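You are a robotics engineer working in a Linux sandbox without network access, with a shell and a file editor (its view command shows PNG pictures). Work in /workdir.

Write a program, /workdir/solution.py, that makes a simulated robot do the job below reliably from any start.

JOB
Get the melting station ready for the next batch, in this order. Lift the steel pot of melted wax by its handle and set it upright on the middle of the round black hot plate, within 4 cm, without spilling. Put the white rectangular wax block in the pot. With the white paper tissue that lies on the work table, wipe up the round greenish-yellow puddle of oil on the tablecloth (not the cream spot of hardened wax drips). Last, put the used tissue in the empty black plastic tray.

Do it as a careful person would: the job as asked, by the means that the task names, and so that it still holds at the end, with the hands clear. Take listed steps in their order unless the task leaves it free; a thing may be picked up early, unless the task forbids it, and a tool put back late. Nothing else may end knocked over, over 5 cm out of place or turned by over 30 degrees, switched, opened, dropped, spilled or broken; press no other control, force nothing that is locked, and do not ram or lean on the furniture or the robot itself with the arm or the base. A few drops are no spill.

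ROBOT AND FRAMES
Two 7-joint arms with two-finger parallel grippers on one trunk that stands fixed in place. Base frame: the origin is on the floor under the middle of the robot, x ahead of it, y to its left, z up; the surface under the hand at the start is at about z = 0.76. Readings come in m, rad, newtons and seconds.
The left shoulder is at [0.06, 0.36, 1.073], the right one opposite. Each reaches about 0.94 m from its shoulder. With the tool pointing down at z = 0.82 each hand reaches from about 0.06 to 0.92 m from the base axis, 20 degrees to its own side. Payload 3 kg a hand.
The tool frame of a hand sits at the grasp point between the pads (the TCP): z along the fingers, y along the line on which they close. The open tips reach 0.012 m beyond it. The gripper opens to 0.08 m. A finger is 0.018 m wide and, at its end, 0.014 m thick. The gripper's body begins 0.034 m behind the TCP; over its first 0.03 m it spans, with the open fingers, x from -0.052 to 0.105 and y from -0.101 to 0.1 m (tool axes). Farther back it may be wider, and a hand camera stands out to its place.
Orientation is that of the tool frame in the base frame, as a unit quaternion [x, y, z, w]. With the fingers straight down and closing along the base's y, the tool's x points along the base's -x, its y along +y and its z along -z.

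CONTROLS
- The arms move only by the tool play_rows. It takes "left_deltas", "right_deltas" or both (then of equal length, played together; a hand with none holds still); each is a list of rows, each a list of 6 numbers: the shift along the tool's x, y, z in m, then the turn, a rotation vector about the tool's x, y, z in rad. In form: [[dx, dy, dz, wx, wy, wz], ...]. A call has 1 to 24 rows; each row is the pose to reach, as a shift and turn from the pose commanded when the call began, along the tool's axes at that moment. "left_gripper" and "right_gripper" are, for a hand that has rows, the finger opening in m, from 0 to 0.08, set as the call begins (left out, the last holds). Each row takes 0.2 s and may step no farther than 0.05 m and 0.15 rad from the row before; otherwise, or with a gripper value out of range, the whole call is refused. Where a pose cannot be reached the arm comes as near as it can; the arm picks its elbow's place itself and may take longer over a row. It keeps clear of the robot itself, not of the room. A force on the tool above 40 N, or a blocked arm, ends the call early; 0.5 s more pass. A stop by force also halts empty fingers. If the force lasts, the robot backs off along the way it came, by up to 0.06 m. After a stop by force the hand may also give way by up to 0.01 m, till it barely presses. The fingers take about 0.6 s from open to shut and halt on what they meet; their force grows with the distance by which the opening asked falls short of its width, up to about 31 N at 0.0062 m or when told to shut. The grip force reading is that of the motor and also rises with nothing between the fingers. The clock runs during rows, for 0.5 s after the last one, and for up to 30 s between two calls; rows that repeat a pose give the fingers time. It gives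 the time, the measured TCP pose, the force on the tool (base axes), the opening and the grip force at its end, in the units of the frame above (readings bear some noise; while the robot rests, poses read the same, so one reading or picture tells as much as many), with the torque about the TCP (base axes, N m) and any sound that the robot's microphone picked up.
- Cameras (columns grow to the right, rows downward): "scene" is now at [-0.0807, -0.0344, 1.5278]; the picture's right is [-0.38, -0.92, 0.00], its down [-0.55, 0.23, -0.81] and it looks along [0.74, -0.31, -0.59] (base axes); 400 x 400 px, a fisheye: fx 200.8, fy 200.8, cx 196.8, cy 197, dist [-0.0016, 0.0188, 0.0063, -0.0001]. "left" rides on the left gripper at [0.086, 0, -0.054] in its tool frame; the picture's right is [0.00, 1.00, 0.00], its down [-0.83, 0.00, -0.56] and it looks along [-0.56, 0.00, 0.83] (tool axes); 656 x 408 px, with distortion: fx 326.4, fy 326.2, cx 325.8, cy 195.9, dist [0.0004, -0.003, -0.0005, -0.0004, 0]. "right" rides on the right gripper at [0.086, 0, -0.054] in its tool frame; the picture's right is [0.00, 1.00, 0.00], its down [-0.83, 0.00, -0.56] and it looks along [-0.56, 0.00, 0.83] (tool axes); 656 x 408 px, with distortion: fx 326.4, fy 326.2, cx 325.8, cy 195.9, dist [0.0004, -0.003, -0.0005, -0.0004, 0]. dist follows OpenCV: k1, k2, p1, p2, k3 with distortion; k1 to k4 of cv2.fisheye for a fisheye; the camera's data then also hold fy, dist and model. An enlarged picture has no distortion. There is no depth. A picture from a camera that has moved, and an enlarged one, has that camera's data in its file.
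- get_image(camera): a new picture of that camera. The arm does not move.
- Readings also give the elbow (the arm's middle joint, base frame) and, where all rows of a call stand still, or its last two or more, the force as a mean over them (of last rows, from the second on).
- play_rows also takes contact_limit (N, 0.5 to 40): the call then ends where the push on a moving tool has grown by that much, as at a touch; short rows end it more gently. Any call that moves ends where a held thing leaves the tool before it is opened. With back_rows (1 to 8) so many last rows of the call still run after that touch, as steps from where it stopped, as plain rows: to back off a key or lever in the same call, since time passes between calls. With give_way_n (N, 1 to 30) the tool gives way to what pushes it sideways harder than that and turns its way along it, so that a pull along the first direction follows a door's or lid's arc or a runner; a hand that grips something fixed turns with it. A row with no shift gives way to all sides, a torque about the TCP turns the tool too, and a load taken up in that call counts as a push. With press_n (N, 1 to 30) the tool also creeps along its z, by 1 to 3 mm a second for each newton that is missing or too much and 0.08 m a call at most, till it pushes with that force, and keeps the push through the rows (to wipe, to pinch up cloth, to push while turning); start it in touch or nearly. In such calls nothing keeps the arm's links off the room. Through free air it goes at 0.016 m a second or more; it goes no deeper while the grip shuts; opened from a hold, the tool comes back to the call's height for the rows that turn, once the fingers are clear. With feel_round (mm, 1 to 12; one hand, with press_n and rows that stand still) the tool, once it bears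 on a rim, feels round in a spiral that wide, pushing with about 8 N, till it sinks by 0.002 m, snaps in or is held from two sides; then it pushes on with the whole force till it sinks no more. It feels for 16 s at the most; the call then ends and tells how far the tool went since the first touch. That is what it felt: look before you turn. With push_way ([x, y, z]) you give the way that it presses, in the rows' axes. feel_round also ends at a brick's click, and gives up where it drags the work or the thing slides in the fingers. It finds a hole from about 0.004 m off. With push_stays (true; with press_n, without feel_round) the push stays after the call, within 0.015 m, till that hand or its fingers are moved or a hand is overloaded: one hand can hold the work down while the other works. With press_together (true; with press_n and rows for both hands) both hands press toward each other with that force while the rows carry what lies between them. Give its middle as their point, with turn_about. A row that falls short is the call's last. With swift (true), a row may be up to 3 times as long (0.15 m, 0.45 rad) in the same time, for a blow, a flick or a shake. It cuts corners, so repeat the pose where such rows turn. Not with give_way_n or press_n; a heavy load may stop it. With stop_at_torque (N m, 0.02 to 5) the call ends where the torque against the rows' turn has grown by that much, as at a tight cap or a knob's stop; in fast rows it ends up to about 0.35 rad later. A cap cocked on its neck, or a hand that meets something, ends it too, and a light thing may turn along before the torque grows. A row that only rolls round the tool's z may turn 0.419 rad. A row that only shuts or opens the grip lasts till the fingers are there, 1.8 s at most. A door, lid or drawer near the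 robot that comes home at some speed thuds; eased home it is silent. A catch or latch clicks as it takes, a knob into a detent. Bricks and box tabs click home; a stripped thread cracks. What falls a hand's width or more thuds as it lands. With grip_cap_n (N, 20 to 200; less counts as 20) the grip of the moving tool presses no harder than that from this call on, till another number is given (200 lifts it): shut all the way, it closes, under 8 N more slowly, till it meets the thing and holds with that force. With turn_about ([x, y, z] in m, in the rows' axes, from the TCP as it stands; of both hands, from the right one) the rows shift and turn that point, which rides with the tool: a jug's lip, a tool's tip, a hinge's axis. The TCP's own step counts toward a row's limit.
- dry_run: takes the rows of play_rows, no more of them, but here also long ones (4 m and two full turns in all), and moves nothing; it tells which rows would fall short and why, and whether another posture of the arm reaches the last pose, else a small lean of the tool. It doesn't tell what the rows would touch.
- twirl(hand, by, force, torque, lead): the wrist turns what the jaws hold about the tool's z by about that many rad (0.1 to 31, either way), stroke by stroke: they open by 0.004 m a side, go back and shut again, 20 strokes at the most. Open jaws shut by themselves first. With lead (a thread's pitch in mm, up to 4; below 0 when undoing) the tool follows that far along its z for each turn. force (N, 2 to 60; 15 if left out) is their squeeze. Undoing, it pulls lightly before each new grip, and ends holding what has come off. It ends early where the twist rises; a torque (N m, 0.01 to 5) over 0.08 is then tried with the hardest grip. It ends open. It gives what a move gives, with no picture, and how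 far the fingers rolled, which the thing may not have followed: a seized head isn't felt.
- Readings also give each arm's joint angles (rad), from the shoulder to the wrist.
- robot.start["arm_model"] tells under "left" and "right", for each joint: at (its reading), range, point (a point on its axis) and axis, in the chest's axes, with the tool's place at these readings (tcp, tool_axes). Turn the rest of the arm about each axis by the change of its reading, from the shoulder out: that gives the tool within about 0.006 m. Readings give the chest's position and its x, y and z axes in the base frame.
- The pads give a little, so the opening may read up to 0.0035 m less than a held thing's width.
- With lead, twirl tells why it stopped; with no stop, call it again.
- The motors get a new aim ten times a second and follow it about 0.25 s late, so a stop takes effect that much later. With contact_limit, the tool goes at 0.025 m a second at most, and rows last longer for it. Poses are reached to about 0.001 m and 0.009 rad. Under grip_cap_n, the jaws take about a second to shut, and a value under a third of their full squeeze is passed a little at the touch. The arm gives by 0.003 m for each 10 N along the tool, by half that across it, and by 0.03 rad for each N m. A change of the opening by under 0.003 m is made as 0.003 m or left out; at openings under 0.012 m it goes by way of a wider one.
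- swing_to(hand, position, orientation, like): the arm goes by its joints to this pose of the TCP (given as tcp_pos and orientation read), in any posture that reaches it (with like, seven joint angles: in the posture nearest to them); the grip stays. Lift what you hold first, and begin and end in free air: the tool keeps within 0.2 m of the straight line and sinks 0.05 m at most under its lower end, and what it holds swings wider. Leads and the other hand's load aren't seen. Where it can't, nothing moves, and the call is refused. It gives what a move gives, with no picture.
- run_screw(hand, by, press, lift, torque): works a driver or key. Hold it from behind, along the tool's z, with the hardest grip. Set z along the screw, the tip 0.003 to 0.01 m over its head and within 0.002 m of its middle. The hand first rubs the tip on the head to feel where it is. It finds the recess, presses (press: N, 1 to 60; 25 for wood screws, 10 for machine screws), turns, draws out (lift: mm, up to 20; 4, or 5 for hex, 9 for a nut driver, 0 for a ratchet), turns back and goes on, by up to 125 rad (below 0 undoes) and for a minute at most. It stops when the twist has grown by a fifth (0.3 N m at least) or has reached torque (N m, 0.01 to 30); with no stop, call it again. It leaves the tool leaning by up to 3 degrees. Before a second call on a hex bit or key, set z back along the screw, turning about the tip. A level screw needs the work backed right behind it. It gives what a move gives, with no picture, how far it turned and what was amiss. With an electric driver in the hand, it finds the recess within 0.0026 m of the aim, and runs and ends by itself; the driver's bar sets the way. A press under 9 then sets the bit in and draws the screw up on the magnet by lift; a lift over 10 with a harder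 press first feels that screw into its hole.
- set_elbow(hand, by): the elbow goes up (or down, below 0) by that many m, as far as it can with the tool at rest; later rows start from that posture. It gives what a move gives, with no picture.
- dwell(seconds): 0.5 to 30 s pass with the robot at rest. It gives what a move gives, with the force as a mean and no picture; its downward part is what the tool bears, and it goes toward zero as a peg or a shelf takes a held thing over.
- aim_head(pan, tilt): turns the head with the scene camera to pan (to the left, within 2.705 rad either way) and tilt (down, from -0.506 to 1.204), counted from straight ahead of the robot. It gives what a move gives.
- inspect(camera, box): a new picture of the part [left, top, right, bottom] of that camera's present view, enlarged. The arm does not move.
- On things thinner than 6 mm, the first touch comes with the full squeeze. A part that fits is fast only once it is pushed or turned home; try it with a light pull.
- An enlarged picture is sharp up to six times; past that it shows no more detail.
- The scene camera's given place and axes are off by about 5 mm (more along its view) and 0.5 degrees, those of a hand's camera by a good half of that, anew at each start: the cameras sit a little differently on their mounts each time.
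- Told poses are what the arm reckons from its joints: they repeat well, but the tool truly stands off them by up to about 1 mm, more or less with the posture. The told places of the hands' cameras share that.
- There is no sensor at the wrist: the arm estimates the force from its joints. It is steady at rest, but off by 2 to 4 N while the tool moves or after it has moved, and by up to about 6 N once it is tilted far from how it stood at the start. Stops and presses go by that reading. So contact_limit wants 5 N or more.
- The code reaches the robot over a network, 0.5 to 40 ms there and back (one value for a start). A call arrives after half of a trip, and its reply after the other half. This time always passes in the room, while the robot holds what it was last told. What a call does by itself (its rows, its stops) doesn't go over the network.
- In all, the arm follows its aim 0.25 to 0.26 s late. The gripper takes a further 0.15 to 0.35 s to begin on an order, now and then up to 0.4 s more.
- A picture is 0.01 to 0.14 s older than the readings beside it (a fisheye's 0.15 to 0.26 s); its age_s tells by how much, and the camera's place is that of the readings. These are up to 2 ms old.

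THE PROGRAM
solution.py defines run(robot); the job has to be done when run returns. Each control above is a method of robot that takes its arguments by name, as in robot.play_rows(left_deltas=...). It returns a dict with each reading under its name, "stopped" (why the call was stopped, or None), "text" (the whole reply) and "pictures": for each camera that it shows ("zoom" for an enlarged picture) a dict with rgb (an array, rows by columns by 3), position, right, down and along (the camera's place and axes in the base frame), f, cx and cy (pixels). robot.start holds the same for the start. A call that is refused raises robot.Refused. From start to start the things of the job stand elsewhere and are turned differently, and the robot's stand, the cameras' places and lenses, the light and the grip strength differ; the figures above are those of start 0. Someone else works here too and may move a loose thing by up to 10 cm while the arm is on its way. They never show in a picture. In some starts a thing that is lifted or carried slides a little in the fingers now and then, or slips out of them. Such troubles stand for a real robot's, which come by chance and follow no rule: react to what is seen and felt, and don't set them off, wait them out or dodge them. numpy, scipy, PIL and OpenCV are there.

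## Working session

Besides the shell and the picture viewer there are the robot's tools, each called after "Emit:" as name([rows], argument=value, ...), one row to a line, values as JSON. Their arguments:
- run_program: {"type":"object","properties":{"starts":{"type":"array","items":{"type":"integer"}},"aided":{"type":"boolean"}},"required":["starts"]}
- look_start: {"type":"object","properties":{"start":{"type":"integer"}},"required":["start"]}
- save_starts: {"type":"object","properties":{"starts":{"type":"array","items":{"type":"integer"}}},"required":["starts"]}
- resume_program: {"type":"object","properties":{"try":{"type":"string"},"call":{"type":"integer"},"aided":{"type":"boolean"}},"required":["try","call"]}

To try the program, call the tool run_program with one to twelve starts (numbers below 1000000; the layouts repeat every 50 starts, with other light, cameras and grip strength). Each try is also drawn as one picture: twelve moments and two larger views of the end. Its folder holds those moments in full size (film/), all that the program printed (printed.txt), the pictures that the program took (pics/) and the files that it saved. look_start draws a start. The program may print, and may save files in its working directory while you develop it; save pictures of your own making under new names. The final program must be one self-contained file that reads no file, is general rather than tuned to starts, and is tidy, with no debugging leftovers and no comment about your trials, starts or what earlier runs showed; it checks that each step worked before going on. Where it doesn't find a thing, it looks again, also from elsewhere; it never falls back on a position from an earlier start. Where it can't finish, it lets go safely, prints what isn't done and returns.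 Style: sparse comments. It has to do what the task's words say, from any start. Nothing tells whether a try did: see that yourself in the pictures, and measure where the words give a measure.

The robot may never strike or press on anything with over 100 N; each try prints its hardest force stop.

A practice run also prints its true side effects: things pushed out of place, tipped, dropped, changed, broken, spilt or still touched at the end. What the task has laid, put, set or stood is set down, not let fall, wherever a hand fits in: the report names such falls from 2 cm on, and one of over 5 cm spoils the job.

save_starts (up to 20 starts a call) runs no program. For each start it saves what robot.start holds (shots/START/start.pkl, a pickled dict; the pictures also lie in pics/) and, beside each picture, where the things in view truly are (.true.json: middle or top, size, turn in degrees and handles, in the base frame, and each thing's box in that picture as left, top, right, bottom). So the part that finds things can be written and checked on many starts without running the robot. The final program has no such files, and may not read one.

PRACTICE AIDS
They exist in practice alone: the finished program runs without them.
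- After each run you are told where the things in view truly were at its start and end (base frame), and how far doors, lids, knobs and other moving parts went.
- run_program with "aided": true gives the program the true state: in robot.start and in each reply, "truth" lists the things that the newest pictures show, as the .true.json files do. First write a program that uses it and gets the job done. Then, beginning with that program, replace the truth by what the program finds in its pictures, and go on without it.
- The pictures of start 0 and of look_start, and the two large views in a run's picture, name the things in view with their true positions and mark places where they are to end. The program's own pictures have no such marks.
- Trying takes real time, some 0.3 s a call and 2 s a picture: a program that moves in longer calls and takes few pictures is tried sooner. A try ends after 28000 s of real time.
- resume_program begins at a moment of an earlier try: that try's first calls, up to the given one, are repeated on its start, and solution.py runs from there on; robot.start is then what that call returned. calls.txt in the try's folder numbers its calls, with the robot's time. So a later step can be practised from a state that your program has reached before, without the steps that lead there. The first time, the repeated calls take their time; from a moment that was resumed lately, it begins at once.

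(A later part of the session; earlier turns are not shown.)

View /workdir/dev/t.png

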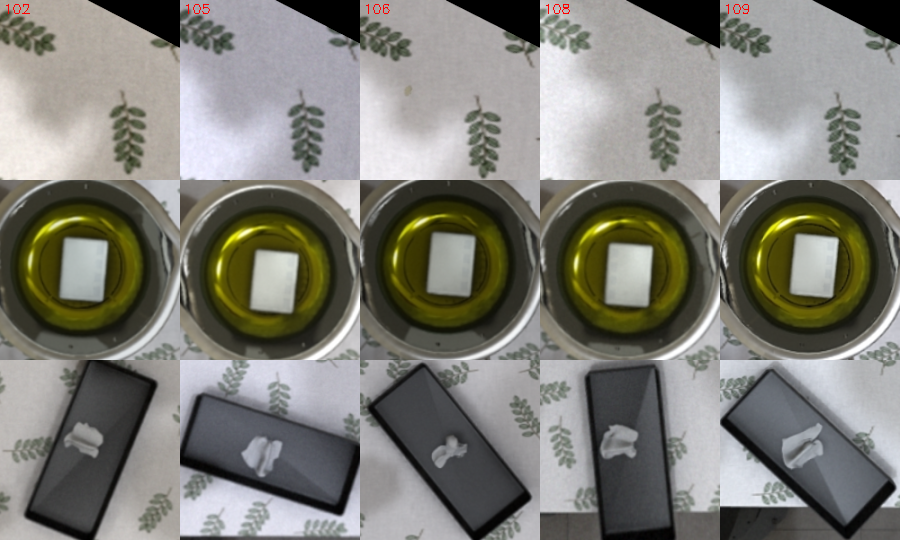

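```bash
cd /workdir; ls; wc -l src/*; cat src/a_head.py src/b_view.py src/c_see.py
```

```text
dev
pics
runs
shots
solution.py
src
start0
   70 src/a_head.py
  101 src/b_view.py
  242 src/c_see.py
  188 src/d_arm.py
  328 src/e_job.py
  929 total
"""Pot onto the hot plate, wax block into the pot, oil wiped up, tissue into the tray."""
from collections import namedtuple

import cv2
import numpy as np
from scipy import ndimage
from scipy.spatial.transform import Rotation

TABLE = 0.76
CRUISE = TABLE + 0.19
UP = np.array([0.0, 0.0, 1.0])
PARK = {'left': (0.5, 0.32, 1.12), 'right': (0.48, -0.55, 1.12)}
LOOKOUTS = {'left': [(0.78, 0.12), (0.47, -0.05), (0.62, -0.2), (0.4, -0.22), (0.5, 0.2), (0.88, 0.2)],
            'right': [(0.6, -0.2), (0.5, -0.4), (0.72, -0.05), (0.4, -0.28), (0.7, -0.42), (0.45, 0.0)]}

UPPER_ARM, FOREARM, WRIST_OFFSET, FLANGE = 0.3266, 0.3928, 0.088, 0.207

# The hand, in its tool frame.
DOWN = np.diag([-1.0, 1.0, -1.0])
CAMERA, CAMERA_SLANT = np.array([0.086, 0.0, -0.054]), 0.595
TIPS = 0.012
FINGER = [[(-0.002, 0.014), (0.016, 0.014), (0.016, -0.008), (-0.002, -0.008)],
          [(0.003, -0.008), (0.016, 0.002), (0.046, -0.036), (0.022, -0.036)]]
HELD_TISSUE = [(x, y, z) for x in (-0.03, 0.03) for y in (-0.055, 0.055) for z in (0.0, 0.04)]

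# The things: length, width and height; the pot's heights count from its foot.
PLATE_TOP, PLATE_RADIUS = TABLE + 0.072, 0.045
POT_RIM, POT_WAX, POT_HANDLE, POT_RADIUS = 0.064, 0.016, 0.0575, 0.059
BLOCK, BLOCK_ON_SIDE = (0.050, 0.036, 0.018), (0.050, 0.018, 0.036)
TISSUE = (0.094, 0.043, 0.007)
TRAY = (0.200, 0.085, 0.024)

# Held at this distance from its middle and with this lean, the pot stays level: the handle's end bears on the hand.
POT_GRIP, POT_LEAN, POT_HEADING = 0.105, 0.62, 0.2

Spot = namedtuple('Spot', 'xy angle score size', defaults=[0.0, 1.0, None])  # a score of 1 or more is sure
LIKELY = 0.78


def unit(angle):
    return np.array([np.cos(angle), np.sin(angle)])


def at(xy, z):
    xy = np.asarray(xy, float)
    return np.concatenate([xy, np.broadcast_to(z, xy.shape[:-1])[..., None]], -1)


def turned(points, angle):
    c, s = np.cos(angle), np.sin(angle)
    x, y = points[..., 0], points[..., 1]
    return np.stack([c * x - s * y, s * x + c * y], -1)


def wrap(angle, period=2 * np.pi):
    return (angle + period / 2) % period - period / 2


def gap(a, b):
    return float(np.linalg.norm(np.asarray(a) - np.asarray(b)))


def ramp(value, zero, one):
    return np.clip((value - zero) / (one - zero), 0, 1)


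def lattice(*axes):
    return np.stack(np.meshgrid(*axes, indexing='ij'), -1)


class View:
    """A hand camera's picture, less what the given solids (each a list of corners) hide."""

    def __init__(self, picture, solids, white=None):
        self.rgb = np.asarray(picture['rgb'], np.float32)
        self.eye = np.array(picture['position'], float)
        self.axes = np.array([picture[k] for k in ('right', 'down', 'along')], float)
        self.focal = np.array([picture['f'], picture.get('fy', picture['f'])])
        self.middle = np.array([picture['cx'], picture['cy']])
        self.dist = picture.get('dist', [0.0] * 5)
        self.clear = np.ones(self.rgb.shape[:2], np.uint8)
        for corners in solids:
            cv2.fillConvexPoly(self.clear, cv2.convexHull(self.pixels(corners).astype(np.int32)), 0)
        self.white = self.cloth_colour() if white is None else white

    def cloth_colour(self):
        colours = cv2.GaussianBlur(self.rgb, (0, 0), 1.5)[self.clear > 0]
        unclipped = colours[colours.max(1) < 250]
        level = unclipped.mean(1)
        return np.median(unclipped[level >= np.percentile(level, 75)], 0)

    def pixels(self, points):
        local = (points - self.eye) @ self.axes.T
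        ab = local[..., :2] / np.maximum(local[..., 2:], 1e-3)
        a, b = ab[..., 0], ab[..., 1]
        k1, k2, p1, p2, k3 = self.dist
        r2 = np.minimum(a * a + b * b, 2.0)
        bent = ab * (1 + r2 * (k1 + r2 * (k2 + r2 * k3)))[..., None]
        skew = np.stack([2 * p1 * a * b + p2 * (r2 + 2 * a * a), p1 * (r2 + 2 * b * b) + 2 * p2 * a * b], -1)
        return self.middle + self.focal * (bent + skew * (r2 < 2.0)[..., None])


class Plan:
    """A view redrawn as a map of the level plane at height z, in log colours against the cloth's."""

    def __init__(self, view, centre, half, z, cell):
        n = int(np.ceil(half / cell))
        steps = np.arange(-n, n + 1) * cell
        self.cell, self.xy = cell, np.asarray(centre) + lattice(steps, steps)
        uv = view.pixels(at(self.xy, z)).astype(np.float32)
        blur = max(0.3, 0.4 * cell * view.focal[0] / (view.eye[2] - z))
        rgb = cv2.remap(cv2.GaussianBlur(view.rgb, (0, 0), blur), uv, None, cv2.INTER_LINEAR,
                        borderMode=cv2.BORDER_REPLICATE)
        self.seen = cv2.remap(view.clear, uv, None, cv2.INTER_NEAREST) > 0
        red, green, blue = np.moveaxis(np.log((rgb + 6) / (view.white + 6)), -1, 0)
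        self.light = (red + green + blue) / 3
        self.warm = red - blue
        self.green = green - (red + blue) / 2 - 0.25 * self.warm  # shadows leave this unchanged

    def smooth(self, field, sigma):
        return ndimage.gaussian_filter(field, sigma / self.cell)

    def slope(self, field, sigma):
        """The gradient per millimetre, as x + iy."""
        dx, dy = np.gradient(self.smooth(field, sigma), self.cell * 1000)
        return (dx + 1j * dy) * ndimage.binary_erosion(self.seen, iterations=2)

    def grain(self, sigma, faint):
        """Edge strength from 0 to 1, with twice the angle of the edge's normal as its phase."""
        slopes = self.slope(self.light, sigma), 2 * self.slope(self.green, 1.5 * sigma)
        square = self.smooth(sum(s * s for s in slopes), sigma)
        power = self.smooth(sum(abs(s) ** 2 for s in slopes), sigma)
        return square / (power + faint * np.sqrt(power) + 1e-9)

    def take(self, field, xy):
        index = np.moveaxis((xy - self.xy[0, 0]) / self.cell, -1, 0)
        return ndimage.map_coordinates(field, index, order=1)

    def sweep(self, field, points):
        """The field's mean over the points, for every place of their origin."""
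        index = np.round(points.reshape(-1, 2) / self.cell).astype(int)
        n = abs(index).max()
        kernel = np.zeros((2 * n + 1, 2 * n + 1), np.float32)
        np.add.at(kernel, tuple((index + n).T), 1 / len(index))
        return cv2.filter2D(field.astype(np.float32), -1, kernel, borderType=cv2.BORDER_CONSTANT)

    def best(self, score, centre, reach):
        score = np.where(np.linalg.norm(self.xy - centre, axis=-1) <= reach, score, -1)
        index = np.unravel_index(score.argmax(), score.shape)
        return float(score[index]), self.xy[index]


def polish(score, xy, angle, shift, turn):
    """Climbs to the best of score(xy, angle) on ever finer grids."""
    moves = lattice(*[np.linspace(-1, 1, 5)] * 3).reshape(-1, 3)
    for scale in (1, 0.5, 0.25, 0.1):
        places = xy + moves[:, None, :2] * shift * scale
        angles = angle + moves[:, 2:] * turn * scale
        scores = score(places, angles)
        xy, angle = places[scores.argmax(), 0], angles[scores.argmax(), 0]
    return xy, float(angle)


def ring(radius, count=60):
    return radius * unit(np.arange(count) * 2 * np.pi / count).T


def patch(length, width, step):
    return lattice(*[np.linspace(-s / 2, s / 2, max(2, int(s / step))) for s in (length, width)]).reshape(-1, 2)


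def fit_rectangle(view, centre, reach, size, fill, sure):
    """The top of a box of this size on the table: the clearest outline that is filled as fill(plan) asks."""
    length, width, height = size
    t = np.linspace(-0.42, 0.42, 15)
    sides = np.array([np.c_[t * length, t * 0 + k * width / 2] for k in (-1, 1)] +
                     [np.c_[t * 0 + k * length / 2, t * width] for k in (-1, 1)])
    phases = np.array([-1, -1, 1, 1])
    inside = patch(length - 0.012, width - 0.012, 0.004)
    sigma = max(0.001, width / 40)

    plan = Plan(view, centre, reach + 0.6 * length, TABLE + height, max(0.002, width / 25))
    grain, filled = plan.grain(sigma + 0.0005, 0.012), fill(plan) * plan.seen
    found = []
    for angle in np.arange(0, np.pi, np.pi / 36):
        across = (grain * np.exp(-2j * angle)).real
        edges = np.array([plan.sweep(across * k, turned(side, angle)) for side, k in zip(sides, phases)])
        score = (2 * edges.mean(0) + edges.min(0)) / 3 * plan.sweep(filled, turned(inside, angle))
        found.append((*plan.best(score, centre, reach), angle))
    score, xy, angle = max(found, key=lambda f: f[0])
    DEBUG[f'w{width}'] = score / sure
    if score < LIKELY * sure:
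        return None

    plan = Plan(view, xy, length, TABLE + height, 0.001)
    grain = plan.grain(sigma, 0.08)

    def outline(places, angles):
        edges = plan.take(grain, places + turned(sides.reshape(-1, 2), angles))
        return ((edges * np.exp(-2j * angles)).real * np.repeat(phases, len(t))).mean(1)

    return Spot(*polish(outline, xy, angle, 0.003, 0.06), score / sure, size)


def plain(plan):
    return ramp(abs(plan.slope(plan.light, 0.001)), 0.05, 0.02)


def see_block(view, centre, reach, z):
    def fill(plan):
        green = plan.smooth(plan.green, 0.002)
        return (plain(plan) * ramp(green, 0.008, 0.022) * ramp(green, 0.075, 0.055) * ramp(plan.light, -1.2, -0.9)
                * ramp(plan.warm + 0.35 * np.minimum(plan.light, 0), 0.14, 0.08))
    return (fit_rectangle(view, centre, reach, BLOCK, fill, 0.45)
            or fit_rectangle(view, centre, reach, BLOCK_ON_SIDE, fill, 0.5))


def see_tissue(view, centre, reach, z):
    def fill(plan):
        return plain(plan) * ramp(abs(plan.smooth(plan.green, 0.002)), 0.04, 0.02) * ramp(plan.light, -0.9, -0.6)
    return fit_rectangle(view, centre, reach, TISSUE, fill, 0.42)


def see_tray(view, centre, reach, z):
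    return fit_rectangle(view, centre, reach, TRAY, lambda plan: ramp(plan.light, -0.45, -0.8), 0.5)


def fit_dark_disc(plan, centre, reach, radius, fill, sure):
    """Where a circle of this radius best runs from dark inside to bright outside."""
    slope = plan.slope(plan.light, 0.0012)
    slope /= abs(slope) + 0.08
    outward = ring(1.0)
    rises = (ndimage.shift(slope.real * x + slope.imag * y, -np.round(np.array([x, y]) * radius / plan.cell), order=0)
             for x, y in outward)
    score, xy = plan.best(fill * sum(rises) / len(outward), centre, reach)
    DEBUG['disc'] = score / sure

    def rim(places, angles):
        return (plan.take(slope, places + radius * outward) * (outward @ [1, -1j])).real.mean(1)

    return Spot(*polish(rim, xy, 0.0, 0.002, 0.0), score / sure) if score > LIKELY * sure else None


def see_plate(view, centre, reach, z):
    plan = Plan(view, centre, reach + 0.06, z, 0.0015)
    black = ramp(plan.light, -0.4, -0.7) * ramp(abs(plan.smooth(plan.warm, 0.003)), 0.4, 0.25) * plan.seen
    return fit_dark_disc(plan, centre, reach, PLATE_RADIUS, plan.sweep(black, patch(0.055, 0.055, 0.004)), 0.46)


def see_bowl(view, centre, reach, z):
    """The middle of the pot's rim: found by the wax, placed by the rim."""
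    plan = Plan(view, centre, reach + 0.05, z - POT_RIM + POT_WAX, 0.002)
    wax = (plan.smooth(plan.warm, 0.002) > 0.45) & (plan.smooth(plan.green, 0.002) > 0.06) & plan.seen
    share, xy = plan.best(plan.smooth(wax.astype(float), 0.025), centre, reach)
    DEBUG['wax'] = share
    return fit_dark_disc(Plan(view, xy, 0.11, z, 0.001), xy, 0.035, POT_RADIUS, 1.0, 0.26) if share > 0.25 else None


def see_pot(view, centre, reach, z):
    """The bowl's middle, and the heading that points away from the wire handle."""
    bowl = see_bowl(view, centre, reach, z)
    if bowl is None:
        return None
    low, high = Plan(view, bowl.xy, 0.19, z - POT_RIM + POT_HANDLE, 0.001), Plan(view, bowl.xy, 0.09, z, 0.001)
    wire_grain, rim_grain, seen = low.grain(0.0007, 0.025), high.grain(0.0007, 0.1), low.seen.astype(float)
    back = np.linspace(0.073, 0.17, 36)
    spread = np.interp(back, [0.07, 0.14], [0.0158, 0.0115])
    wires = np.array([np.c_[-back, k * spread + edge] for k in (-1, 1) for edge in (-0.0017, 0.0017, -0.007, 0.007)])
    round_part = np.concatenate([np.linspace(-1, 1, 20), np.pi + np.linspace(-1, 1, 20)])
    rims = np.concatenate([r * unit(round_part).T for r in (POT_RADIUS, POT_RADIUS + 0.008)])

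    def handle(places, angles):
        points = places[:, None] + turned(wires, angles[:, None])
        edges = -(low.take(wire_grain, points) * np.exp(-2j * angles[:, None])).real
        edges = edges.sum(-1) / np.maximum(low.take(seen, points).sum(-1), 14)
        each = edges.reshape(-1, 2, 4) @ [0.5, 0.5, -0.25, -0.25]  # a wire's two edges, and none beside it
        return (each.mean(1) + each.min(1)) / 2

    def whole(places, angles):
        edges = high.take(rim_grain, places + turned(rims, angles)) * np.exp(-2j * (angles + np.tile(round_part, 2)))
        return handle(places, angles) + edges.real.mean(1)

    angles, aside = lattice(np.arange(-1.25, 1.25, 0.012), np.arange(-0.0075, 0.008, 0.0015)).reshape(-1, 2).T
    places = bowl.xy + aside[:, None] * unit(angles + np.pi / 2).T
    scores = handle(places[:, None], angles[:, None]) / 0.22
    best = scores.argmax()
    DEBUG['second'] = scores[abs(wrap(angles - angles[best])) > 0.15].max()
    if scores[best] < 1:
        return Spot(bowl.xy, 0.0, LIKELY)
    return Spot(*polish(whole, places[best], angles[best], 0.003, 0.03), scores[best])


def hot_plate_stayed(before, after, plate):
    """Whether two views from one place show the same on the near side of the hot plate's body."""
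    toward = np.arctan2(*(before.eye[:2] - plate)[::-1])
    angle, z = np.moveaxis(lattice(toward + np.linspace(-1.2, 1.2, 90), np.linspace(TABLE, PLATE_TOP - 0.02, 40)), -1, 0)
    wall = at(plate + 0.07 * np.stack([np.cos(angle), np.sin(angle)], -1), z)
    details = []
    for view in (before, after):
        light = np.log(view.rgb.mean(-1) + 20)
        detail = ndimage.gaussian_filter(light, 1.2) - ndimage.gaussian_filter(light, 5)
        details.append(cv2.remap(detail, view.pixels(wall).astype(np.float32), None, cv2.INTER_LINEAR).ravel())
    log('stayed', np.corrcoef(*details)[0, 1])
    return not np.corrcoef(*details)[0, 1] < 0.33


def block_lies_in(view, bowl):
    plan = Plan(view, bowl, 0.05, PLATE_TOP + 0.022, 0.001)
    pale = plan.seen & (plan.light > -0.9) & (plan.warm < 0.4) & (np.linalg.norm(plan.xy - bowl, axis=-1) < 0.045)
    DEBUG['pale'] = ndimage.binary_opening(pale, iterations=4).sum()
    return ndimage.binary_opening(pale, iterations=4).sum() > 400


def blobs(mask):
    """Each connected part of the mask, as an index."""
    labels, _ = ndimage.label(mask)
    return [tuple(index + side.start for index, side in zip(np.nonzero(labels[box] == i), box))
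            for i, box in enumerate(ndimage.find_objects(labels), 1)]


def tints(plan):
    """How much greener and yellower than the cloth around it each point is, in light or shade."""
    fields = plan.green, plan.warm + 0.28 * plan.light
    cloth = plan.seen & (plan.light > -1.0)
    return [plan.smooth(field, 0.0012) - (np.median(field[cloth]) if cloth.any() else 0) for field in fields]


def see_puddle(view, centre, reach, z):
    """A round yellow-green patch that darkens the cloth; wax drips are as light as the cloth and less green."""
    plan = Plan(view, centre, reach + 0.06, z, 0.001)
    green, yellow = tints(plan)
    cloth = plan.seen & (plan.light > -1.0) & (abs(yellow) < 0.05) & (abs(green) < 0.02)
    oil = plan.seen & (plan.light > -1.2) & (yellow > 0.015) & (plan.warm < 0.55) & (green > 0.028) & (green < 0.11)
    for blob in sorted(blobs(ndimage.binary_opening(oil, iterations=4)), key=lambda b: -len(b[0])):
        xy, area = plan.xy[blob].mean(0), len(blob[0]) * plan.cell ** 2
        distance = np.linalg.norm(plan.xy - xy, axis=-1)
        radius = distance[blob].max()
        if not (0.0007 < area < 0.012 and area > 1.2 * radius ** 2 and gap(xy, centre) < reach):
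            continue
        around = (distance > radius + 0.005) & (distance < radius + 0.02)
        score = cloth[around].mean() / 0.45
        DEBUG.setdefault('p', []).append((area * 1e4, area / radius ** 2, score, np.median(plan.light[blob]) - np.median(plan.light[around & cloth]) if score > 0.1 else 0, np.median(green[blob]) / np.median(yellow[blob])))
        if (score > LIKELY and np.median(green[blob]) > 0.2 * np.median(yellow[blob])
                and np.median(plan.light[blob]) < np.median(plan.light[around & cloth]) - 0.06):
            return Spot(xy, 0.0, score)
    return None


def oily_points(plan, centre, reach):
    """Where even a thin film of oil shows."""
    green, yellow = tints(plan)
    oil = plan.seen & (plan.light > -1.2) & (yellow > 0.012) & (plan.warm < 0.55) & (green > 0.012) & (green < 0.11)
    oil &= np.linalg.norm(plan.xy - centre, axis=-1) < reach
    films = [blob for blob in blobs(ndimage.binary_opening(oil))
             if len(blob[0]) >= 12 and np.median(yellow[blob]) > 0.025 and np.median(green[blob]) > 0.015]
    DEBUG['films'] = [(len(b[0]), *plan.xy[b].mean(0), np.median(yellow[b]), np.median(green[b])) for b in films]
    return np.concatenate([np.empty((0, 2)), *(plan.xy[blob] for blob in films)])


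def see_wad(view, centre, reach, z):
    """Crumpled paper: crisp folds without colour, where the cloth's print is green and shadows are soft."""
    plan = Plan(view, centre, reach + 0.05, z, 0.001)
    green, yellow = tints(plan)
    fine, coarse = plan.smooth(plan.light, 0.0009), plan.smooth(plan.light, 0.003)
    coloured = ndimage.binary_opening((abs(green) > 0.024) | (abs(yellow) > 0.13))
    dark = plan.smooth(plan.light, 0.002)
    dark = (ndimage.grey_closing(dark, 45) - dark) * ~ndimage.binary_dilation(coloured, iterations=2)
    edge = (coarse < ndimage.maximum_filter(coarse, 21) - 0.75) & ~coloured
    foreign = edge | (fine < -1.5) | (plan.smooth(dark, 0.012) > 0.2) | ~plan.seen  # such as the tray or steel tins
    free = ~ndimage.binary_dilation(coloured, iterations=4) & (ndimage.distance_transform_edt(~foreign) > 16)
    folds = ramp(coarse - fine, 0.015, 0.05) * free
    DEBUG['size'] = 0
    nearness = 1 / (1 + ((plan.xy - centre) ** 2).sum(-1) / 0.1 ** 2)
    density, xy = plan.best(plan.smooth(folds, 0.011) * nearness, centre, reach)
    if density < 0.09 * LIKELY:
        return None
    groups, _ = ndimage.label(ndimage.binary_dilation(folds > 0.3, iterations=7))
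    beside = groups[(folds > 0.3) & (np.linalg.norm(plan.xy - xy, axis=-1) < 0.02)]
    points = plan.xy[np.isin(groups, beside) & (folds > 0.3)]
    if len(points) < 40:
        return None
    spreads, axes = np.linalg.eigh(np.cov(points.T))
    width, length = np.sqrt(10 * spreads)
    DEBUG['size'] = (length, width)
    if length > 0.12 or width < 0.008:
        return None
    return Spot(points.mean(0), float(np.arctan2(*axes[::-1, 1])), density / 0.09, np.clip([length], 0.05, TISSUE[0]))


def see_used_tissue(view, centre, reach, z):
    return see_tissue(view, centre, reach, z) or see_wad(view, centre, reach, z)


def tray_floor(view, tray):
    """The brightness of the tray's floor, in rows across it, and where it is in view."""
    plan = Plan(view, tray.xy, 0.11, TABLE + 0.01, 0.001)
    floor = tray.xy + turned(lattice(np.arange(-0.088, 0.088, 0.001), np.arange(-0.03, 0.03, 0.001)), tray.angle)
    return plan.take(plan.light, floor), plan.take(plan.seen.astype(float), floor) > 0.5


def tray_is_there(view, tray):
    light, seen = tray_floor(view, tray)
    log('tray there', seen.sum(), (light[seen] < -1.0).mean())
    return seen.any() and (light[seen] < -1.0).mean() > 0.8


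def tissue_lies_in(view, tray):
    light, seen = tray_floor(view, tray)
    pale = seen & (ndimage.white_tophat(light, size=(81, 1)) > 0.5)  # unlike the floor's broad sheen
    DEBUG['wad'] = ndimage.binary_opening(pale, iterations=2).sum()
    return ndimage.binary_opening(pale, iterations=2).sum() > 100
```

```bash
cd /workdir; cat src/d_arm.py
```

```text
class Setback(Exception):
    """This attempt has failed; another may work."""


class Unfinished(Exception):
    """The job cannot go on."""


Hold = namedtuple('Hold', 'name width origin')


def attitude(turn, lean):
    """Fingers down, turned about the vertical; a lean above 0 raises the camera's side of the hand."""
    return Rotation.from_euler('ZY', [turn, lean]).as_matrix() @ DOWN


class Arm:
    def __init__(self, robot, side):
        self.robot, self.side = robot, side
        self.shoulder = np.add(robot.start['chest position'], robot.start['arm_model'][side]['point'][0])
        self.outward = -np.pi if side == 'left' else np.pi  # the turn that puts the camera on the far side
        self.partner = self.white = self.hold = self.lost_at = None
        self.parked = False
        self.read(robot.start)
        self.settle(0.0)

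    def read(self, reply):
        self.pos = np.array(reply[self.side + '_tcp_pos'], float)
        self.axes = Rotation.from_quat(reply[self.side + '_orientation']).as_matrix()
        self.elbow = np.array(reply[self.side + '_elbow'], float)
        self.width = float(reply[self.side + '_width'])
        DEBUG['F'] = reply[self.side + '_contact_force']; DEBUG['t'] = reply['time_s']

    def settle(self, near_turn):
        """Takes the measured pose for the commanded one."""
        self.aim, self.aim_axes = self.pos, self.axes
        self.turn = near_turn + wrap(np.arctan2(-self.axes[0, 1], self.axes[1, 1]) - near_turn)
        self.lean = np.arctan2(self.axes[2, 0], -self.axes[2, 2])

    def play(self, poses, opening=None, may_end=False, **options):
        """Goes through (position, turn, lean) poses. To end early is a setback, unless it may."""
        self.parked = False
        if opening is not None:
            options[self.side + '_gripper'] = float(opening)
        for first in range(0, len(poses), 24):
            part, back = poses[first:first + 24], self.aim_axes.T
            rows = [[*back @ (p - self.aim), *Rotation.from_matrix(back @ attitude(turn, lean)).as_rotvec()]
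                    for p, turn, lean in part]
            reply = self.robot.play_rows(**{self.side + '_deltas': np.array(rows).tolist()}, **options)
            self.read(reply)
            self.aim, self.turn, self.lean = part[-1]
            self.aim_axes = attitude(self.turn, self.lean)
            ended = reply['stopped'] or ('out of reach' if gap(self.pos, self.aim) > 0.01 else '')
            if ended:
                log('  ended', self.side, DEBUG['t'], self.pos, self.aim, ended[:130], [l[:200] for l in reply['text'].splitlines() if 'short' in l])
                self.settle(part[len(part) // 2][1])
            if self.hold and ('left the tool' in ended or self.width < 0.3 * self.hold.width):
                name, self.hold, self.lost_at = self.hold.name, None, self.pos[:2]
                raise Setback(f'the {name} slipped out')
            if ended and not may_end:
                raise Setback(f'the {self.side} arm did not get there ({ended})')
            if ended:
                break

    def move(self, position, turn=None, lean=None, step=0.045, ease=False, **options):
        start = np.array([*self.aim, self.turn, self.lean])
        end = np.array([*position, self.turn if turn is None else turn, self.lean if lean is None else lean])
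        rows = max(gap(start[:3], end[:3]) / step, gap(start[3:], end[3:]) / (3 * step), 1)
        share = np.linspace(0, 1, int(np.ceil(rows * (1.6 if ease else 1))) + 1)[1:]
        if ease:
            share = (1 - np.cos(np.pi * share)) / 2
        self.play([(p[:3], p[3], p[4]) for p in start + share[:, None] * (end - start)], **options)

    def lower(self, z, limit, step=0.01):
        """Goes down to z or to a touch, and tells how far above z it ended."""
        self.move(at(self.aim[:2], z), step=step, may_end=True, contact_limit=limit)
        return self.pos[2] - z

    def rise(self, z=CRUISE, **options):
        if self.aim[2] < z - 0.002:
            self.move(at(self.aim[:2], z), **options)

    def grip(self, opening):
        self.play([(self.aim, self.turn, self.lean)] * 4, opening, may_end=True)

    def take(self, name, least, most):
        self.grip(0.0)
        log('take', name, self.width, DEBUG['t'])
        if not least < self.width < most:
            raise Setback(f'the fingers missed the {name}')
        self.hold = Hold(name, self.width, (self.aim, self.turn, self.lean))

    def let_go(self, play=0.025):
        self.hold = None
        self.grip(min(self.width + play, 0.08))
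        self.move(self.aim + 0.05 * UP, step=0.02, may_end=True)
        self.move(at(self.aim[:2], max(self.aim[2], CRUISE)), opening=0.08, may_end=True)

    def put_back(self):
        """Sets what is held down where it came from, and lifts the open hand clear."""
        try:
            if self.hold:
                position, turn, lean = self.hold.origin
                self.travel(position + 0.03 * UP, turn, lean, step=0.015, ease=True)
                self.lower(position[2], 8)
        except Setback:
            self.move(at(self.aim[:2], self.hold.origin[0][2] if self.hold else self.aim[2]), may_end=True,
                      contact_limit=6)
        self.let_go()

    def travel(self, position, turn, lean, alone=True, **options):
        """Up, across above everything on the table, and down."""
        if alone:
            self.partner.park()
        if self.hold:
            options.setdefault('step', 0.035)
        self.rise(**options)
        self.move(at(position[:2], max(position[2], CRUISE)), turn, lean, **options)
        self.lift_elbow()
        if position[2] < CRUISE:
            self.move(position, **options)

    def lift_elbow(self):
        """Keeps the elbow from straying sideways, toward the wall or the trunk."""
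        wrist = (self.pos - 0.2 * self.axes[:, 2] - self.shoulder)[:2]
        if abs(turned(self.elbow[:2] - self.shoulder[:2], -np.arctan2(wrist[1], wrist[0]))[1]) > 0.09:
            log('  elbow', self.side, self.elbow)
            self.read(self.robot.set_elbow(hand=self.side, by=0.3))

    def park(self):
        if not self.parked:
            self.travel(np.array(PARK[self.side]), 0.85 * self.outward, 0.0, alone=False, may_end=True)
            self.parked = True

    def holds_tissue(self):
        return self.hold is not None and self.hold.name == 'tissue'

    def view(self):
        solids = [[(x, side * (self.width / 2 + y), z) for y, z in part for x in (-0.011, 0.011)]
                  for side in (-1, 1) for part in FINGER] + [HELD_TISSUE] * self.holds_tissue()
        picture = self.robot.get_image(camera=self.side)['pictures'][self.side]
        return View(picture, [self.pos + np.array(corners) @ self.axes.T for corners in solids], self.white)

    def look(self, xy, z, height, turn=None, lean=None, alone=True):
        """Views the point from this height above it, in the part of the picture that the hand leaves free."""
        slant = CAMERA_SLANT - (0.32 if self.holds_tissue() else 0.13)
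        turn = self.outward if turn is None else turn
        if lean is None:
            lean = np.interp(gap(xy, self.shoulder[:2]), [0.3, 0.5], [0.0, slant])
        axes = attitude(turn, lean)
        sight = axes @ [-np.sin(slant), 0, np.cos(slant)]
        self.travel(at(xy, z) + sight * height / sight[2] - axes @ CAMERA, turn, lean, alone, may_end=True)
        return self.view()

    def survey(self, xy):
        """A wide view of the table, which also tells how this camera renders the cloth."""
        self.white = None
        view = self.look(xy, TABLE, 0.46)
        self.white = view.white
        return view

    def turns(self, angle):
        """The turns within the wrist's range that put the tool's x along this line, the most outward first."""
        turns = [t for t in wrap(angle, np.pi) + np.pi * np.arange(-2, 3) if abs(t - 0.5 * self.outward) < 2.1]
        return sorted(turns, key=lambda t: abs(t - self.outward))

    def reaches(self, position, turn, lean):
        """Whether the arm is long enough for this pose, and the wrist need not fold back too far."""
        tool = attitude(turn, lean)[:, 2]
        flange = position - FLANGE * tool - self.shoulder
        along, aside = flange @ tool, np.linalg.norm(np.cross(flange, tool)) - WRIST_OFFSET
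        span = np.hypot(along, aside)
        if not 0.22 < span < UPPER_ARM + FOREARM - 0.006:
            return False
        at_wrist = np.arccos((span ** 2 + FOREARM ** 2 - UPPER_ARM ** 2) / (2 * span * FOREARM))
        return np.arctan2(aside, along) - at_wrist > -0.32

    def lean_to_reach(self, position, turn, wish=0.0):
        """The lean nearest to the wished one with which the arm gets there, or None."""
        leans = wish + np.array(sorted(np.arange(-16, 17) * 0.02, key=abs))
        return next((float(lean) for lean in leans if self.reaches(position, turn, lean)), None)

    def stances(self, position, angle):
        """The (turn, lean) pairs that reach the position with the tool's x along this line, upright ones first."""
        pairs = [(turn, self.lean_to_reach(position, turn)) for turn in self.turns(angle)]
        return sorted([pair for pair in pairs if pair[1] is not None], key=lambda pair: abs(pair[1]))
```

```bash
cd /workdir; cat src/e_job.py
```

```text
Thing = namedtuple('Thing', 'name see z height', defaults=[0.28])
THE_PLATE = Thing('hot plate', see_plate, PLATE_TOP)
THE_POT = Thing('pot', see_pot, TABLE + POT_RIM)
THE_SET_POT = Thing('pot', see_pot, PLATE_TOP + POT_RIM, 0.25)
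THE_SET_BOWL = Thing('pot on the hot plate', see_bowl, PLATE_TOP + POT_RIM, 0.25)
THE_BLOCK = Thing('wax block', see_block, TABLE + BLOCK[2])
THE_PUDDLE = Thing('oil puddle', see_puddle, TABLE)
THE_TISSUE = Thing('tissue', see_tissue, TABLE + TISSUE[2])
THE_USED_TISSUE = Thing('tissue', see_used_tissue, TABLE + TISSUE[2])
THE_TRAY = Thing('tray', see_tray, TABLE + TRAY[2], 0.36)


class Job:
    def __init__(self, robot):
        self.left, self.right = Arm(robot, 'left'), Arm(robot, 'right')
        self.left.partner, self.right.partner = self.right, self.left
        self.last = {}
        self.view = self.touch = None
        self.oil, self.wipes = np.empty((0, 2)), 0
        self.pot, self.tissue = THE_POT, THE_TISSUE

    def look_closely(self, arm, thing, xy):
        spot = None
        for _ in range(3):
            self.view = arm.look(xy, thing.z, thing.height)
            DEBUG.clear()
            spot = thing.see(self.view, xy, 0.12, thing.z)
            log('close', arm.side, thing.name, spot and spot[:3], DEBUG)
            if spot is None or gap(spot.xy, xy) < 0.035:
                break
            xy = spot.xy
        if spot is None or spot.score < 1:
            return None
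        self.last[thing] = spot
        return spot

    def leads(self, arm, thing):
        """Places worth a close look, each with an arm: where the thing last was, then what wider views suggest."""
        if thing in self.last:
            yield arm, self.last[thing].xy
        if thing is THE_USED_TISSUE:
            yield from ((arm, xy) for xy in self.last[thing].xy + np.concatenate([ring(0.06, 4), ring(0.13, 7)]))
            return
        for eye in (arm, arm.partner):
            for xy in np.array(LOOKOUTS[eye.side]):
                DEBUG.clear()
                glimpse = thing.see(eye.survey(xy), xy, 0.35, thing.z)
                log('wide', eye.side, thing.name, glimpse and glimpse[:3], DEBUG)
                if glimpse:
                    yield eye, glimpse.xy

    def find(self, arm, thing):
        for eye, xy in self.leads(arm, thing):
            spot = self.look_closely(eye, thing, xy)
            if spot:
                return spot
        raise Unfinished(f'the {thing.name} was not found')

    def approach(self, arm, thing, hover, spot=None):
        """Brings the hand over the thing with hover(spot), and makes sure that it is still there."""
        spot = spot or self.find(arm, thing)
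        for _ in range(4):
            hover(spot)
            DEBUG.clear()
            again = thing.see(arm.view(), spot.xy, 0.04, thing.z)
            log('hover', thing.name, again and again[:3], DEBUG)
            if again and gap(again.xy, spot.xy) < 0.012:
                return spot
            before, spot = spot, self.find(arm, thing)
            if gap(before.xy, spot.xy) < 0.008:
                hover(spot)
                return spot
        raise Setback(f'the {thing.name} does not stay in place')

    def bowl_in_hand(self):
        """How far the pot's middle is ahead of the left fingers, and to their side."""
        arm = self.left
        heading = arm.turn - arm.outward
        rim = arm.pos[2] - POT_HANDLE + POT_RIM - (POT_GRIP * (POT_LEAN - arm.lean) if arm.hold else 0)
        DEBUG.clear()
        bowl = see_bowl(arm.view(), arm.pos[:2] + POT_GRIP * unit(heading), 0.05, rim)
        log('in hand', arm.width, bowl and turned(bowl.xy - arm.pos[:2], -heading), DEBUG)
        return np.array([POT_GRIP, 0.0]) if bowl is None else turned(bowl.xy - arm.pos[:2], -heading)

    def pot_onto_plate(self):
        arm, thing = self.left, self.pot
        handle_z, set_z = thing.z - POT_RIM + POT_HANDLE, PLATE_TOP + POT_HANDLE
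        if thing is THE_POT:
            self.find(arm, THE_PLATE)
        plate = self.last[THE_PLATE].xy

        def hover(pot):
            grasp, turn = at(pot.xy - POT_GRIP * unit(pot.angle), handle_z), pot.angle + arm.outward
            lean = arm.lean_to_reach(grasp, turn, POT_LEAN) or POT_LEAN / 2
            log('pot lean', lean)
            arm.travel(grasp + 0.07 * UP, turn, min(lean, POT_LEAN), opening=0.07)

        self.approach(arm, thing, hover)
        if arm.lower(handle_z, 8) > 0.003:
            raise Setback('the hand does not get down to the handle')
        # The held pot will hide the hot plate from the left hand, so the right hand watches it from the side.
        side_view = self.right.look(plate, PLATE_TOP, 0.34, turn=1.15, lean=-0.45, alone=False)
        seen = see_plate(side_view, plate, 0.15, PLATE_TOP)
        log('watch', seen and seen[:3])
        if thing is THE_POT and seen and gap(seen.xy, plate) > 0.03:
            raise Setback('the hot plate has moved')
        if gap(self.bowl_in_hand(), [POT_GRIP, 0.0]) > 0.015:
            raise Setback('the pot has moved')
        arm.grip(0.045)
        arm.take('pot', 0.026, 0.038)
        self.pot = THE_POT

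        ahead, low = unit(POT_HEADING), set_z + 0.012 + 0.15 * (POT_LEAN - arm.lean)  # with less lean the pot sags
        arm.rise(low + 0.038, step=0.015, ease=True)
        if thing is THE_POT:
            arm.move(at(plate - (POT_GRIP + 0.14) * ahead, arm.aim[2]), POT_HEADING + arm.outward, step=0.02, ease=True)
        arm.move(at(plate - POT_GRIP * ahead, arm.aim[2]), POT_HEADING + arm.outward, step=0.02, ease=True)
        arm.move(at(plate - turned(self.bowl_in_hand(), POT_HEADING), low), step=0.01, ease=True)
        if not hot_plate_stayed(side_view, self.right.view(), plate):
            raise Setback('the hot plate has moved')
        if arm.lower(set_z - 0.001, 10, step=0.003) > 0.01:
            raise Setback('something is in the way on the hot plate')
        arm.let_go()

        bowl = self.look_closely(arm, THE_SET_BOWL, plate)
        if bowl is None or gap(bowl.xy, plate) > 0.022:
            if bowl and gap(bowl.xy, plate) < 0.06:
                self.pot, self.last[THE_SET_POT] = THE_SET_POT, bowl
            raise Setback('the pot is not on the middle of the hot plate')

    def pick_block(self, arm):
        def hover(block):
            grasp = at(block.xy, TABLE + block.size[2])
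            stances = arm.stances(grasp, block.angle)
            if not stances:
                raise Setback('the wax block is out of reach')
            to_plate = self.last[THE_PLATE].xy - block.xy
            if np.linalg.norm(to_plate) < 0.4:  # keep the camera away from the tall things around the plate
                stances.sort(key=lambda s: (abs(s[1]) > 0.1, -unit(s[0]) @ to_plate))
            arm.travel(grasp + 0.07 * UP, *stances[0], opening=0.07)

        block = self.approach(arm, THE_BLOCK, hover, self.last[THE_BLOCK])
        if arm.lower(TABLE + block.size[2] - 0.001, 8) > 0.004:
            raise Setback('something is in the way of the wax block')
        arm.take('wax block', block.size[1] - 0.004, block.size[1] + 0.003)
        return block

    def block_in_pot(self):
        bowl = self.find(self.left, THE_SET_BOWL)
        found = block_lies_in(self.view, bowl.xy)
        log('block in pot', found, DEBUG)
        return found

    def block_into_pot(self):
        arm = self.left
        if THE_BLOCK in self.last and self.block_in_pot():
            return
        block = self.find(arm, THE_BLOCK)
        if not arm.stances(at(block.xy, THE_BLOCK.z), block.angle):
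            self.pass_block(block)
        self.pick_block(arm)

        def hover(bowl):
            turn = arm.outward + np.clip(np.arctan2(*(bowl.xy - arm.shoulder[:2])[::-1]), -0.1, 0.1)
            low = at(bowl.xy, PLATE_TOP + 0.034)  # any lower, and the hand meets the rim
            if arm.lean_to_reach(low, turn) != 0:
                low[:2] += 0.012 * unit(turn)
            lean = arm.lean_to_reach(low, turn)
            lean = 0.32 if lean is None else lean
            log('lay', low, turn, lean)
            arm.travel(low + lean * at(0.01 * unit(turn), 0.025) + 0.09 * UP, turn, lean)

        self.approach(arm, THE_SET_BOWL, hover, self.last[THE_SET_BOWL])
        short = arm.lower(arm.aim[2] - 0.09, 6)
        log('laid', arm.pos, arm.width, DEBUG['F'])
        if short > 0.02:
            raise Setback('the wax block does not go into the pot')
        arm.let_go(0.011)
        if not self.block_in_pot():
            raise Setback('the wax block is not in the pot')

    def pass_block(self, block):
        """The right hand, which cannot reach the hot plate, sets the block down where the pot stood."""
        self.pick_block(self.right)
        place = at(self.last[THE_POT].xy - [0.05, 0.06], TABLE + block.size[2])
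        self.right.travel(place + 0.04 * UP, self.right.outward, 0.0)
        self.right.lower(place[2] - 0.002, 6)
        self.right.let_go()
        self.last[THE_BLOCK] = Spot(place[:2])
        self.find(self.left, THE_BLOCK)

    def pinch_tissue(self):
        """Both fingertips press on the tissue and gather a pleat; the rest of it lies under them as a pad."""
        arm = self.right

        def hover(tissue):
            touch = at(tissue.xy, TABLE + TIPS)
            stances = arm.stances(touch, tissue.angle + np.pi / 2) or arm.stances(touch, tissue.angle)
            if not stances:
                raise Setback('the tissue is out of reach')
            arm.travel(touch + 0.07 * UP, *stances[0], opening=0.38 * tissue.size[0])

        tissue = self.approach(arm, self.tissue, hover)
        self.tissue, self.last[THE_USED_TISSUE] = THE_USED_TISSUE, tissue
        arm.lower(TABLE + TIPS + 0.02, 8)
        if arm.lower(TABLE + TIPS - 0.004, 5, step=0.003) > 0.016:
            raise Setback('something is in the way of the tissue')
        self.touch = min(arm.pos[2], TABLE + TIPS + 0.004)
        log('touch', arm.pos, DEBUG['F'])
        arm.move(arm.aim - 0.002 * UP)
        arm.take('tissue', 0.0008, 0.02)
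        arm.move(arm.aim + 0.06 * UP, step=0.02)

    def stroke(self, start, end, turn):
        arm, tray = self.right, self.last[THE_TRAY]
        line = np.linspace(start, end, int(np.clip(gap(start, end) / 0.006, 2, 19)))
        line = at(line[(abs(turned(line - tray.xy, -tray.angle)) > np.array(TRAY[:2]) / 2 + 0.028).any(1)],
                  self.touch - 0.001)
        if len(line) < 2:
            return
        if arm.aim[2] > self.touch + 0.05:
            arm.travel(line[0] + 0.02 * UP, turn, 0.0)
        else:
            arm.move(line[0] + 0.02 * UP, turn, 0.0, step=0.035)
        path = [line[0] + 0.009 * UP, line[0] + 0.003 * UP, *line, line[-1] + 0.01 * UP, line[-1] + 0.03 * UP]
        arm.play([(p, turn, 0.0) for p in path])
        log('stroke', start, end, arm.width, DEBUG['t'])

    def oil_left(self, view, reach):
        """The points that are still oily; what the view does not show counts as it was."""
        puddle = self.last[THE_PUDDLE].xy
        plan = Plan(view, puddle, 0.09, TABLE, 0.001)
        unseen = self.oil[plan.take(plan.seen.astype(float), self.oil) < 0.5]
        log('oil', len(oily_points(plan, puddle, reach)), DEBUG['films'], len(unseen))
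        return np.concatenate([unseen, oily_points(plan, puddle, reach)])

    def wipe_over(self, points, turn):
        """Side by side strokes that cover the points, the middle one first."""
        local = turned(points, -turn)
        low, span = local[:, 1].min(), np.ptp(local[:, 1]) + 1e-6
        count = int(np.ceil(span / 0.02))
        lanes = ((local[:, 1] - low) / span * count).astype(int)
        for lane in sorted(set(lanes), key=lambda k: abs(k - (count - 1) / 2)):
            x, y = local[lanes == lane].T
            self.stroke(*turned(np.array([[x.min() - 0.022, y.mean()], [x.max() + 0.03, y.mean()]]), turn), turn)

    def wipe_oil(self):
        arm, turn = self.right, 0.85 * self.right.outward
        if not len(self.oil):
            self.find(arm, THE_PUDDLE)
            self.oil = self.oil_left(self.view, 0.05)
        self.find(arm, THE_TRAY)
        self.pinch_tissue()
        for _ in range(8):
            self.wipe_over(self.oil, turn)
            self.wipes += 1
            left = self.oil_left(arm.look(self.last[THE_PUDDLE].xy + 0.015 * unit(turn), TABLE, 0.34, turn), 0.08)
            if self.wipes == 1:  # a film hardly shows on the cloth's print, so all of the place is wiped twice
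                left = np.concatenate([left, self.oil])
            if len(left) < 15:
                return
            self.oil = left
        print(f'Not done: a film of oil is left on about {len(self.oil) / 100:.0f} square cm of the cloth.')

    def tissue_in_tray(self):
        tray = self.find(self.right, THE_TRAY)
        found = tissue_lies_in(self.view, tray)
        log('tissue in tray', found, DEBUG)
        return found

    def tissue_into_tray(self):
        arm = self.right
        if arm.hold is None:
            if self.tissue_in_tray():
                return
            self.pinch_tissue()

        def hover(tray):
            stances = arm.stances(at(tray.xy, TABLE + TIPS), tray.angle + np.pi / 2) or [(arm.outward, 0.3)]
            turn, lean = stances[0]
            arm.travel(at(tray.xy + 0.011 * unit(turn), CRUISE), turn, lean)  # the tissue trails behind the fingers

        tray = self.approach(arm, THE_TRAY, hover, self.last[THE_TRAY])
        arm.move(at(arm.aim[:2], TABLE + 0.07))
        if not tray_is_there(arm.view(), tray):
            tray = self.approach(arm, THE_TRAY, hover)
        if arm.lower(self.touch + 0.008, 6) > 0.015:
            raise Setback('something is in the way in the tray')
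        log('tray', arm.pos)
        self.last[THE_USED_TISSUE] = tray
        arm.let_go(0.055)
        if not self.tissue_in_tray():
            raise Setback('the tissue is not in the tray')

    def carry_out(self, step):
        for _ in range(5):
            try:
                return step()
            except Setback as setback:
                reason = str(setback)
                log('SETBACK', reason)
                if self.right.lost_at is not None and self.tissue is THE_USED_TISSUE:
                    self.last[THE_USED_TISSUE] = Spot(self.right.lost_at)
                self.right.lost_at = None
                self.free_hands()
        raise Unfinished(reason)

    def free_hands(self):
        for arm in (self.left, self.right):
            if arm.hold or arm.aim[2] < CRUISE - 0.002 or arm.width < 0.05:
                arm.put_back()


def run(robot):
    job = Job(robot)
    steps = [('setting the pot on the hot plate', job.pot_onto_plate),
             ('putting the wax block in the pot', job.block_into_pot),
             ('wiping up the oil', job.wipe_oil),
             ('putting the tissue in the tray', job.tissue_into_tray)]
    try:
        while steps:
            job.carry_out(steps[0][1])
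            steps.pop(0)
    except (Unfinished, robot.Refused) as trouble:
        print(f'Stopped: {trouble}. Not done: {", ".join(name for name, _ in steps)}.')
        job.free_hands()
    job.left.park()
    job.right.park()
```

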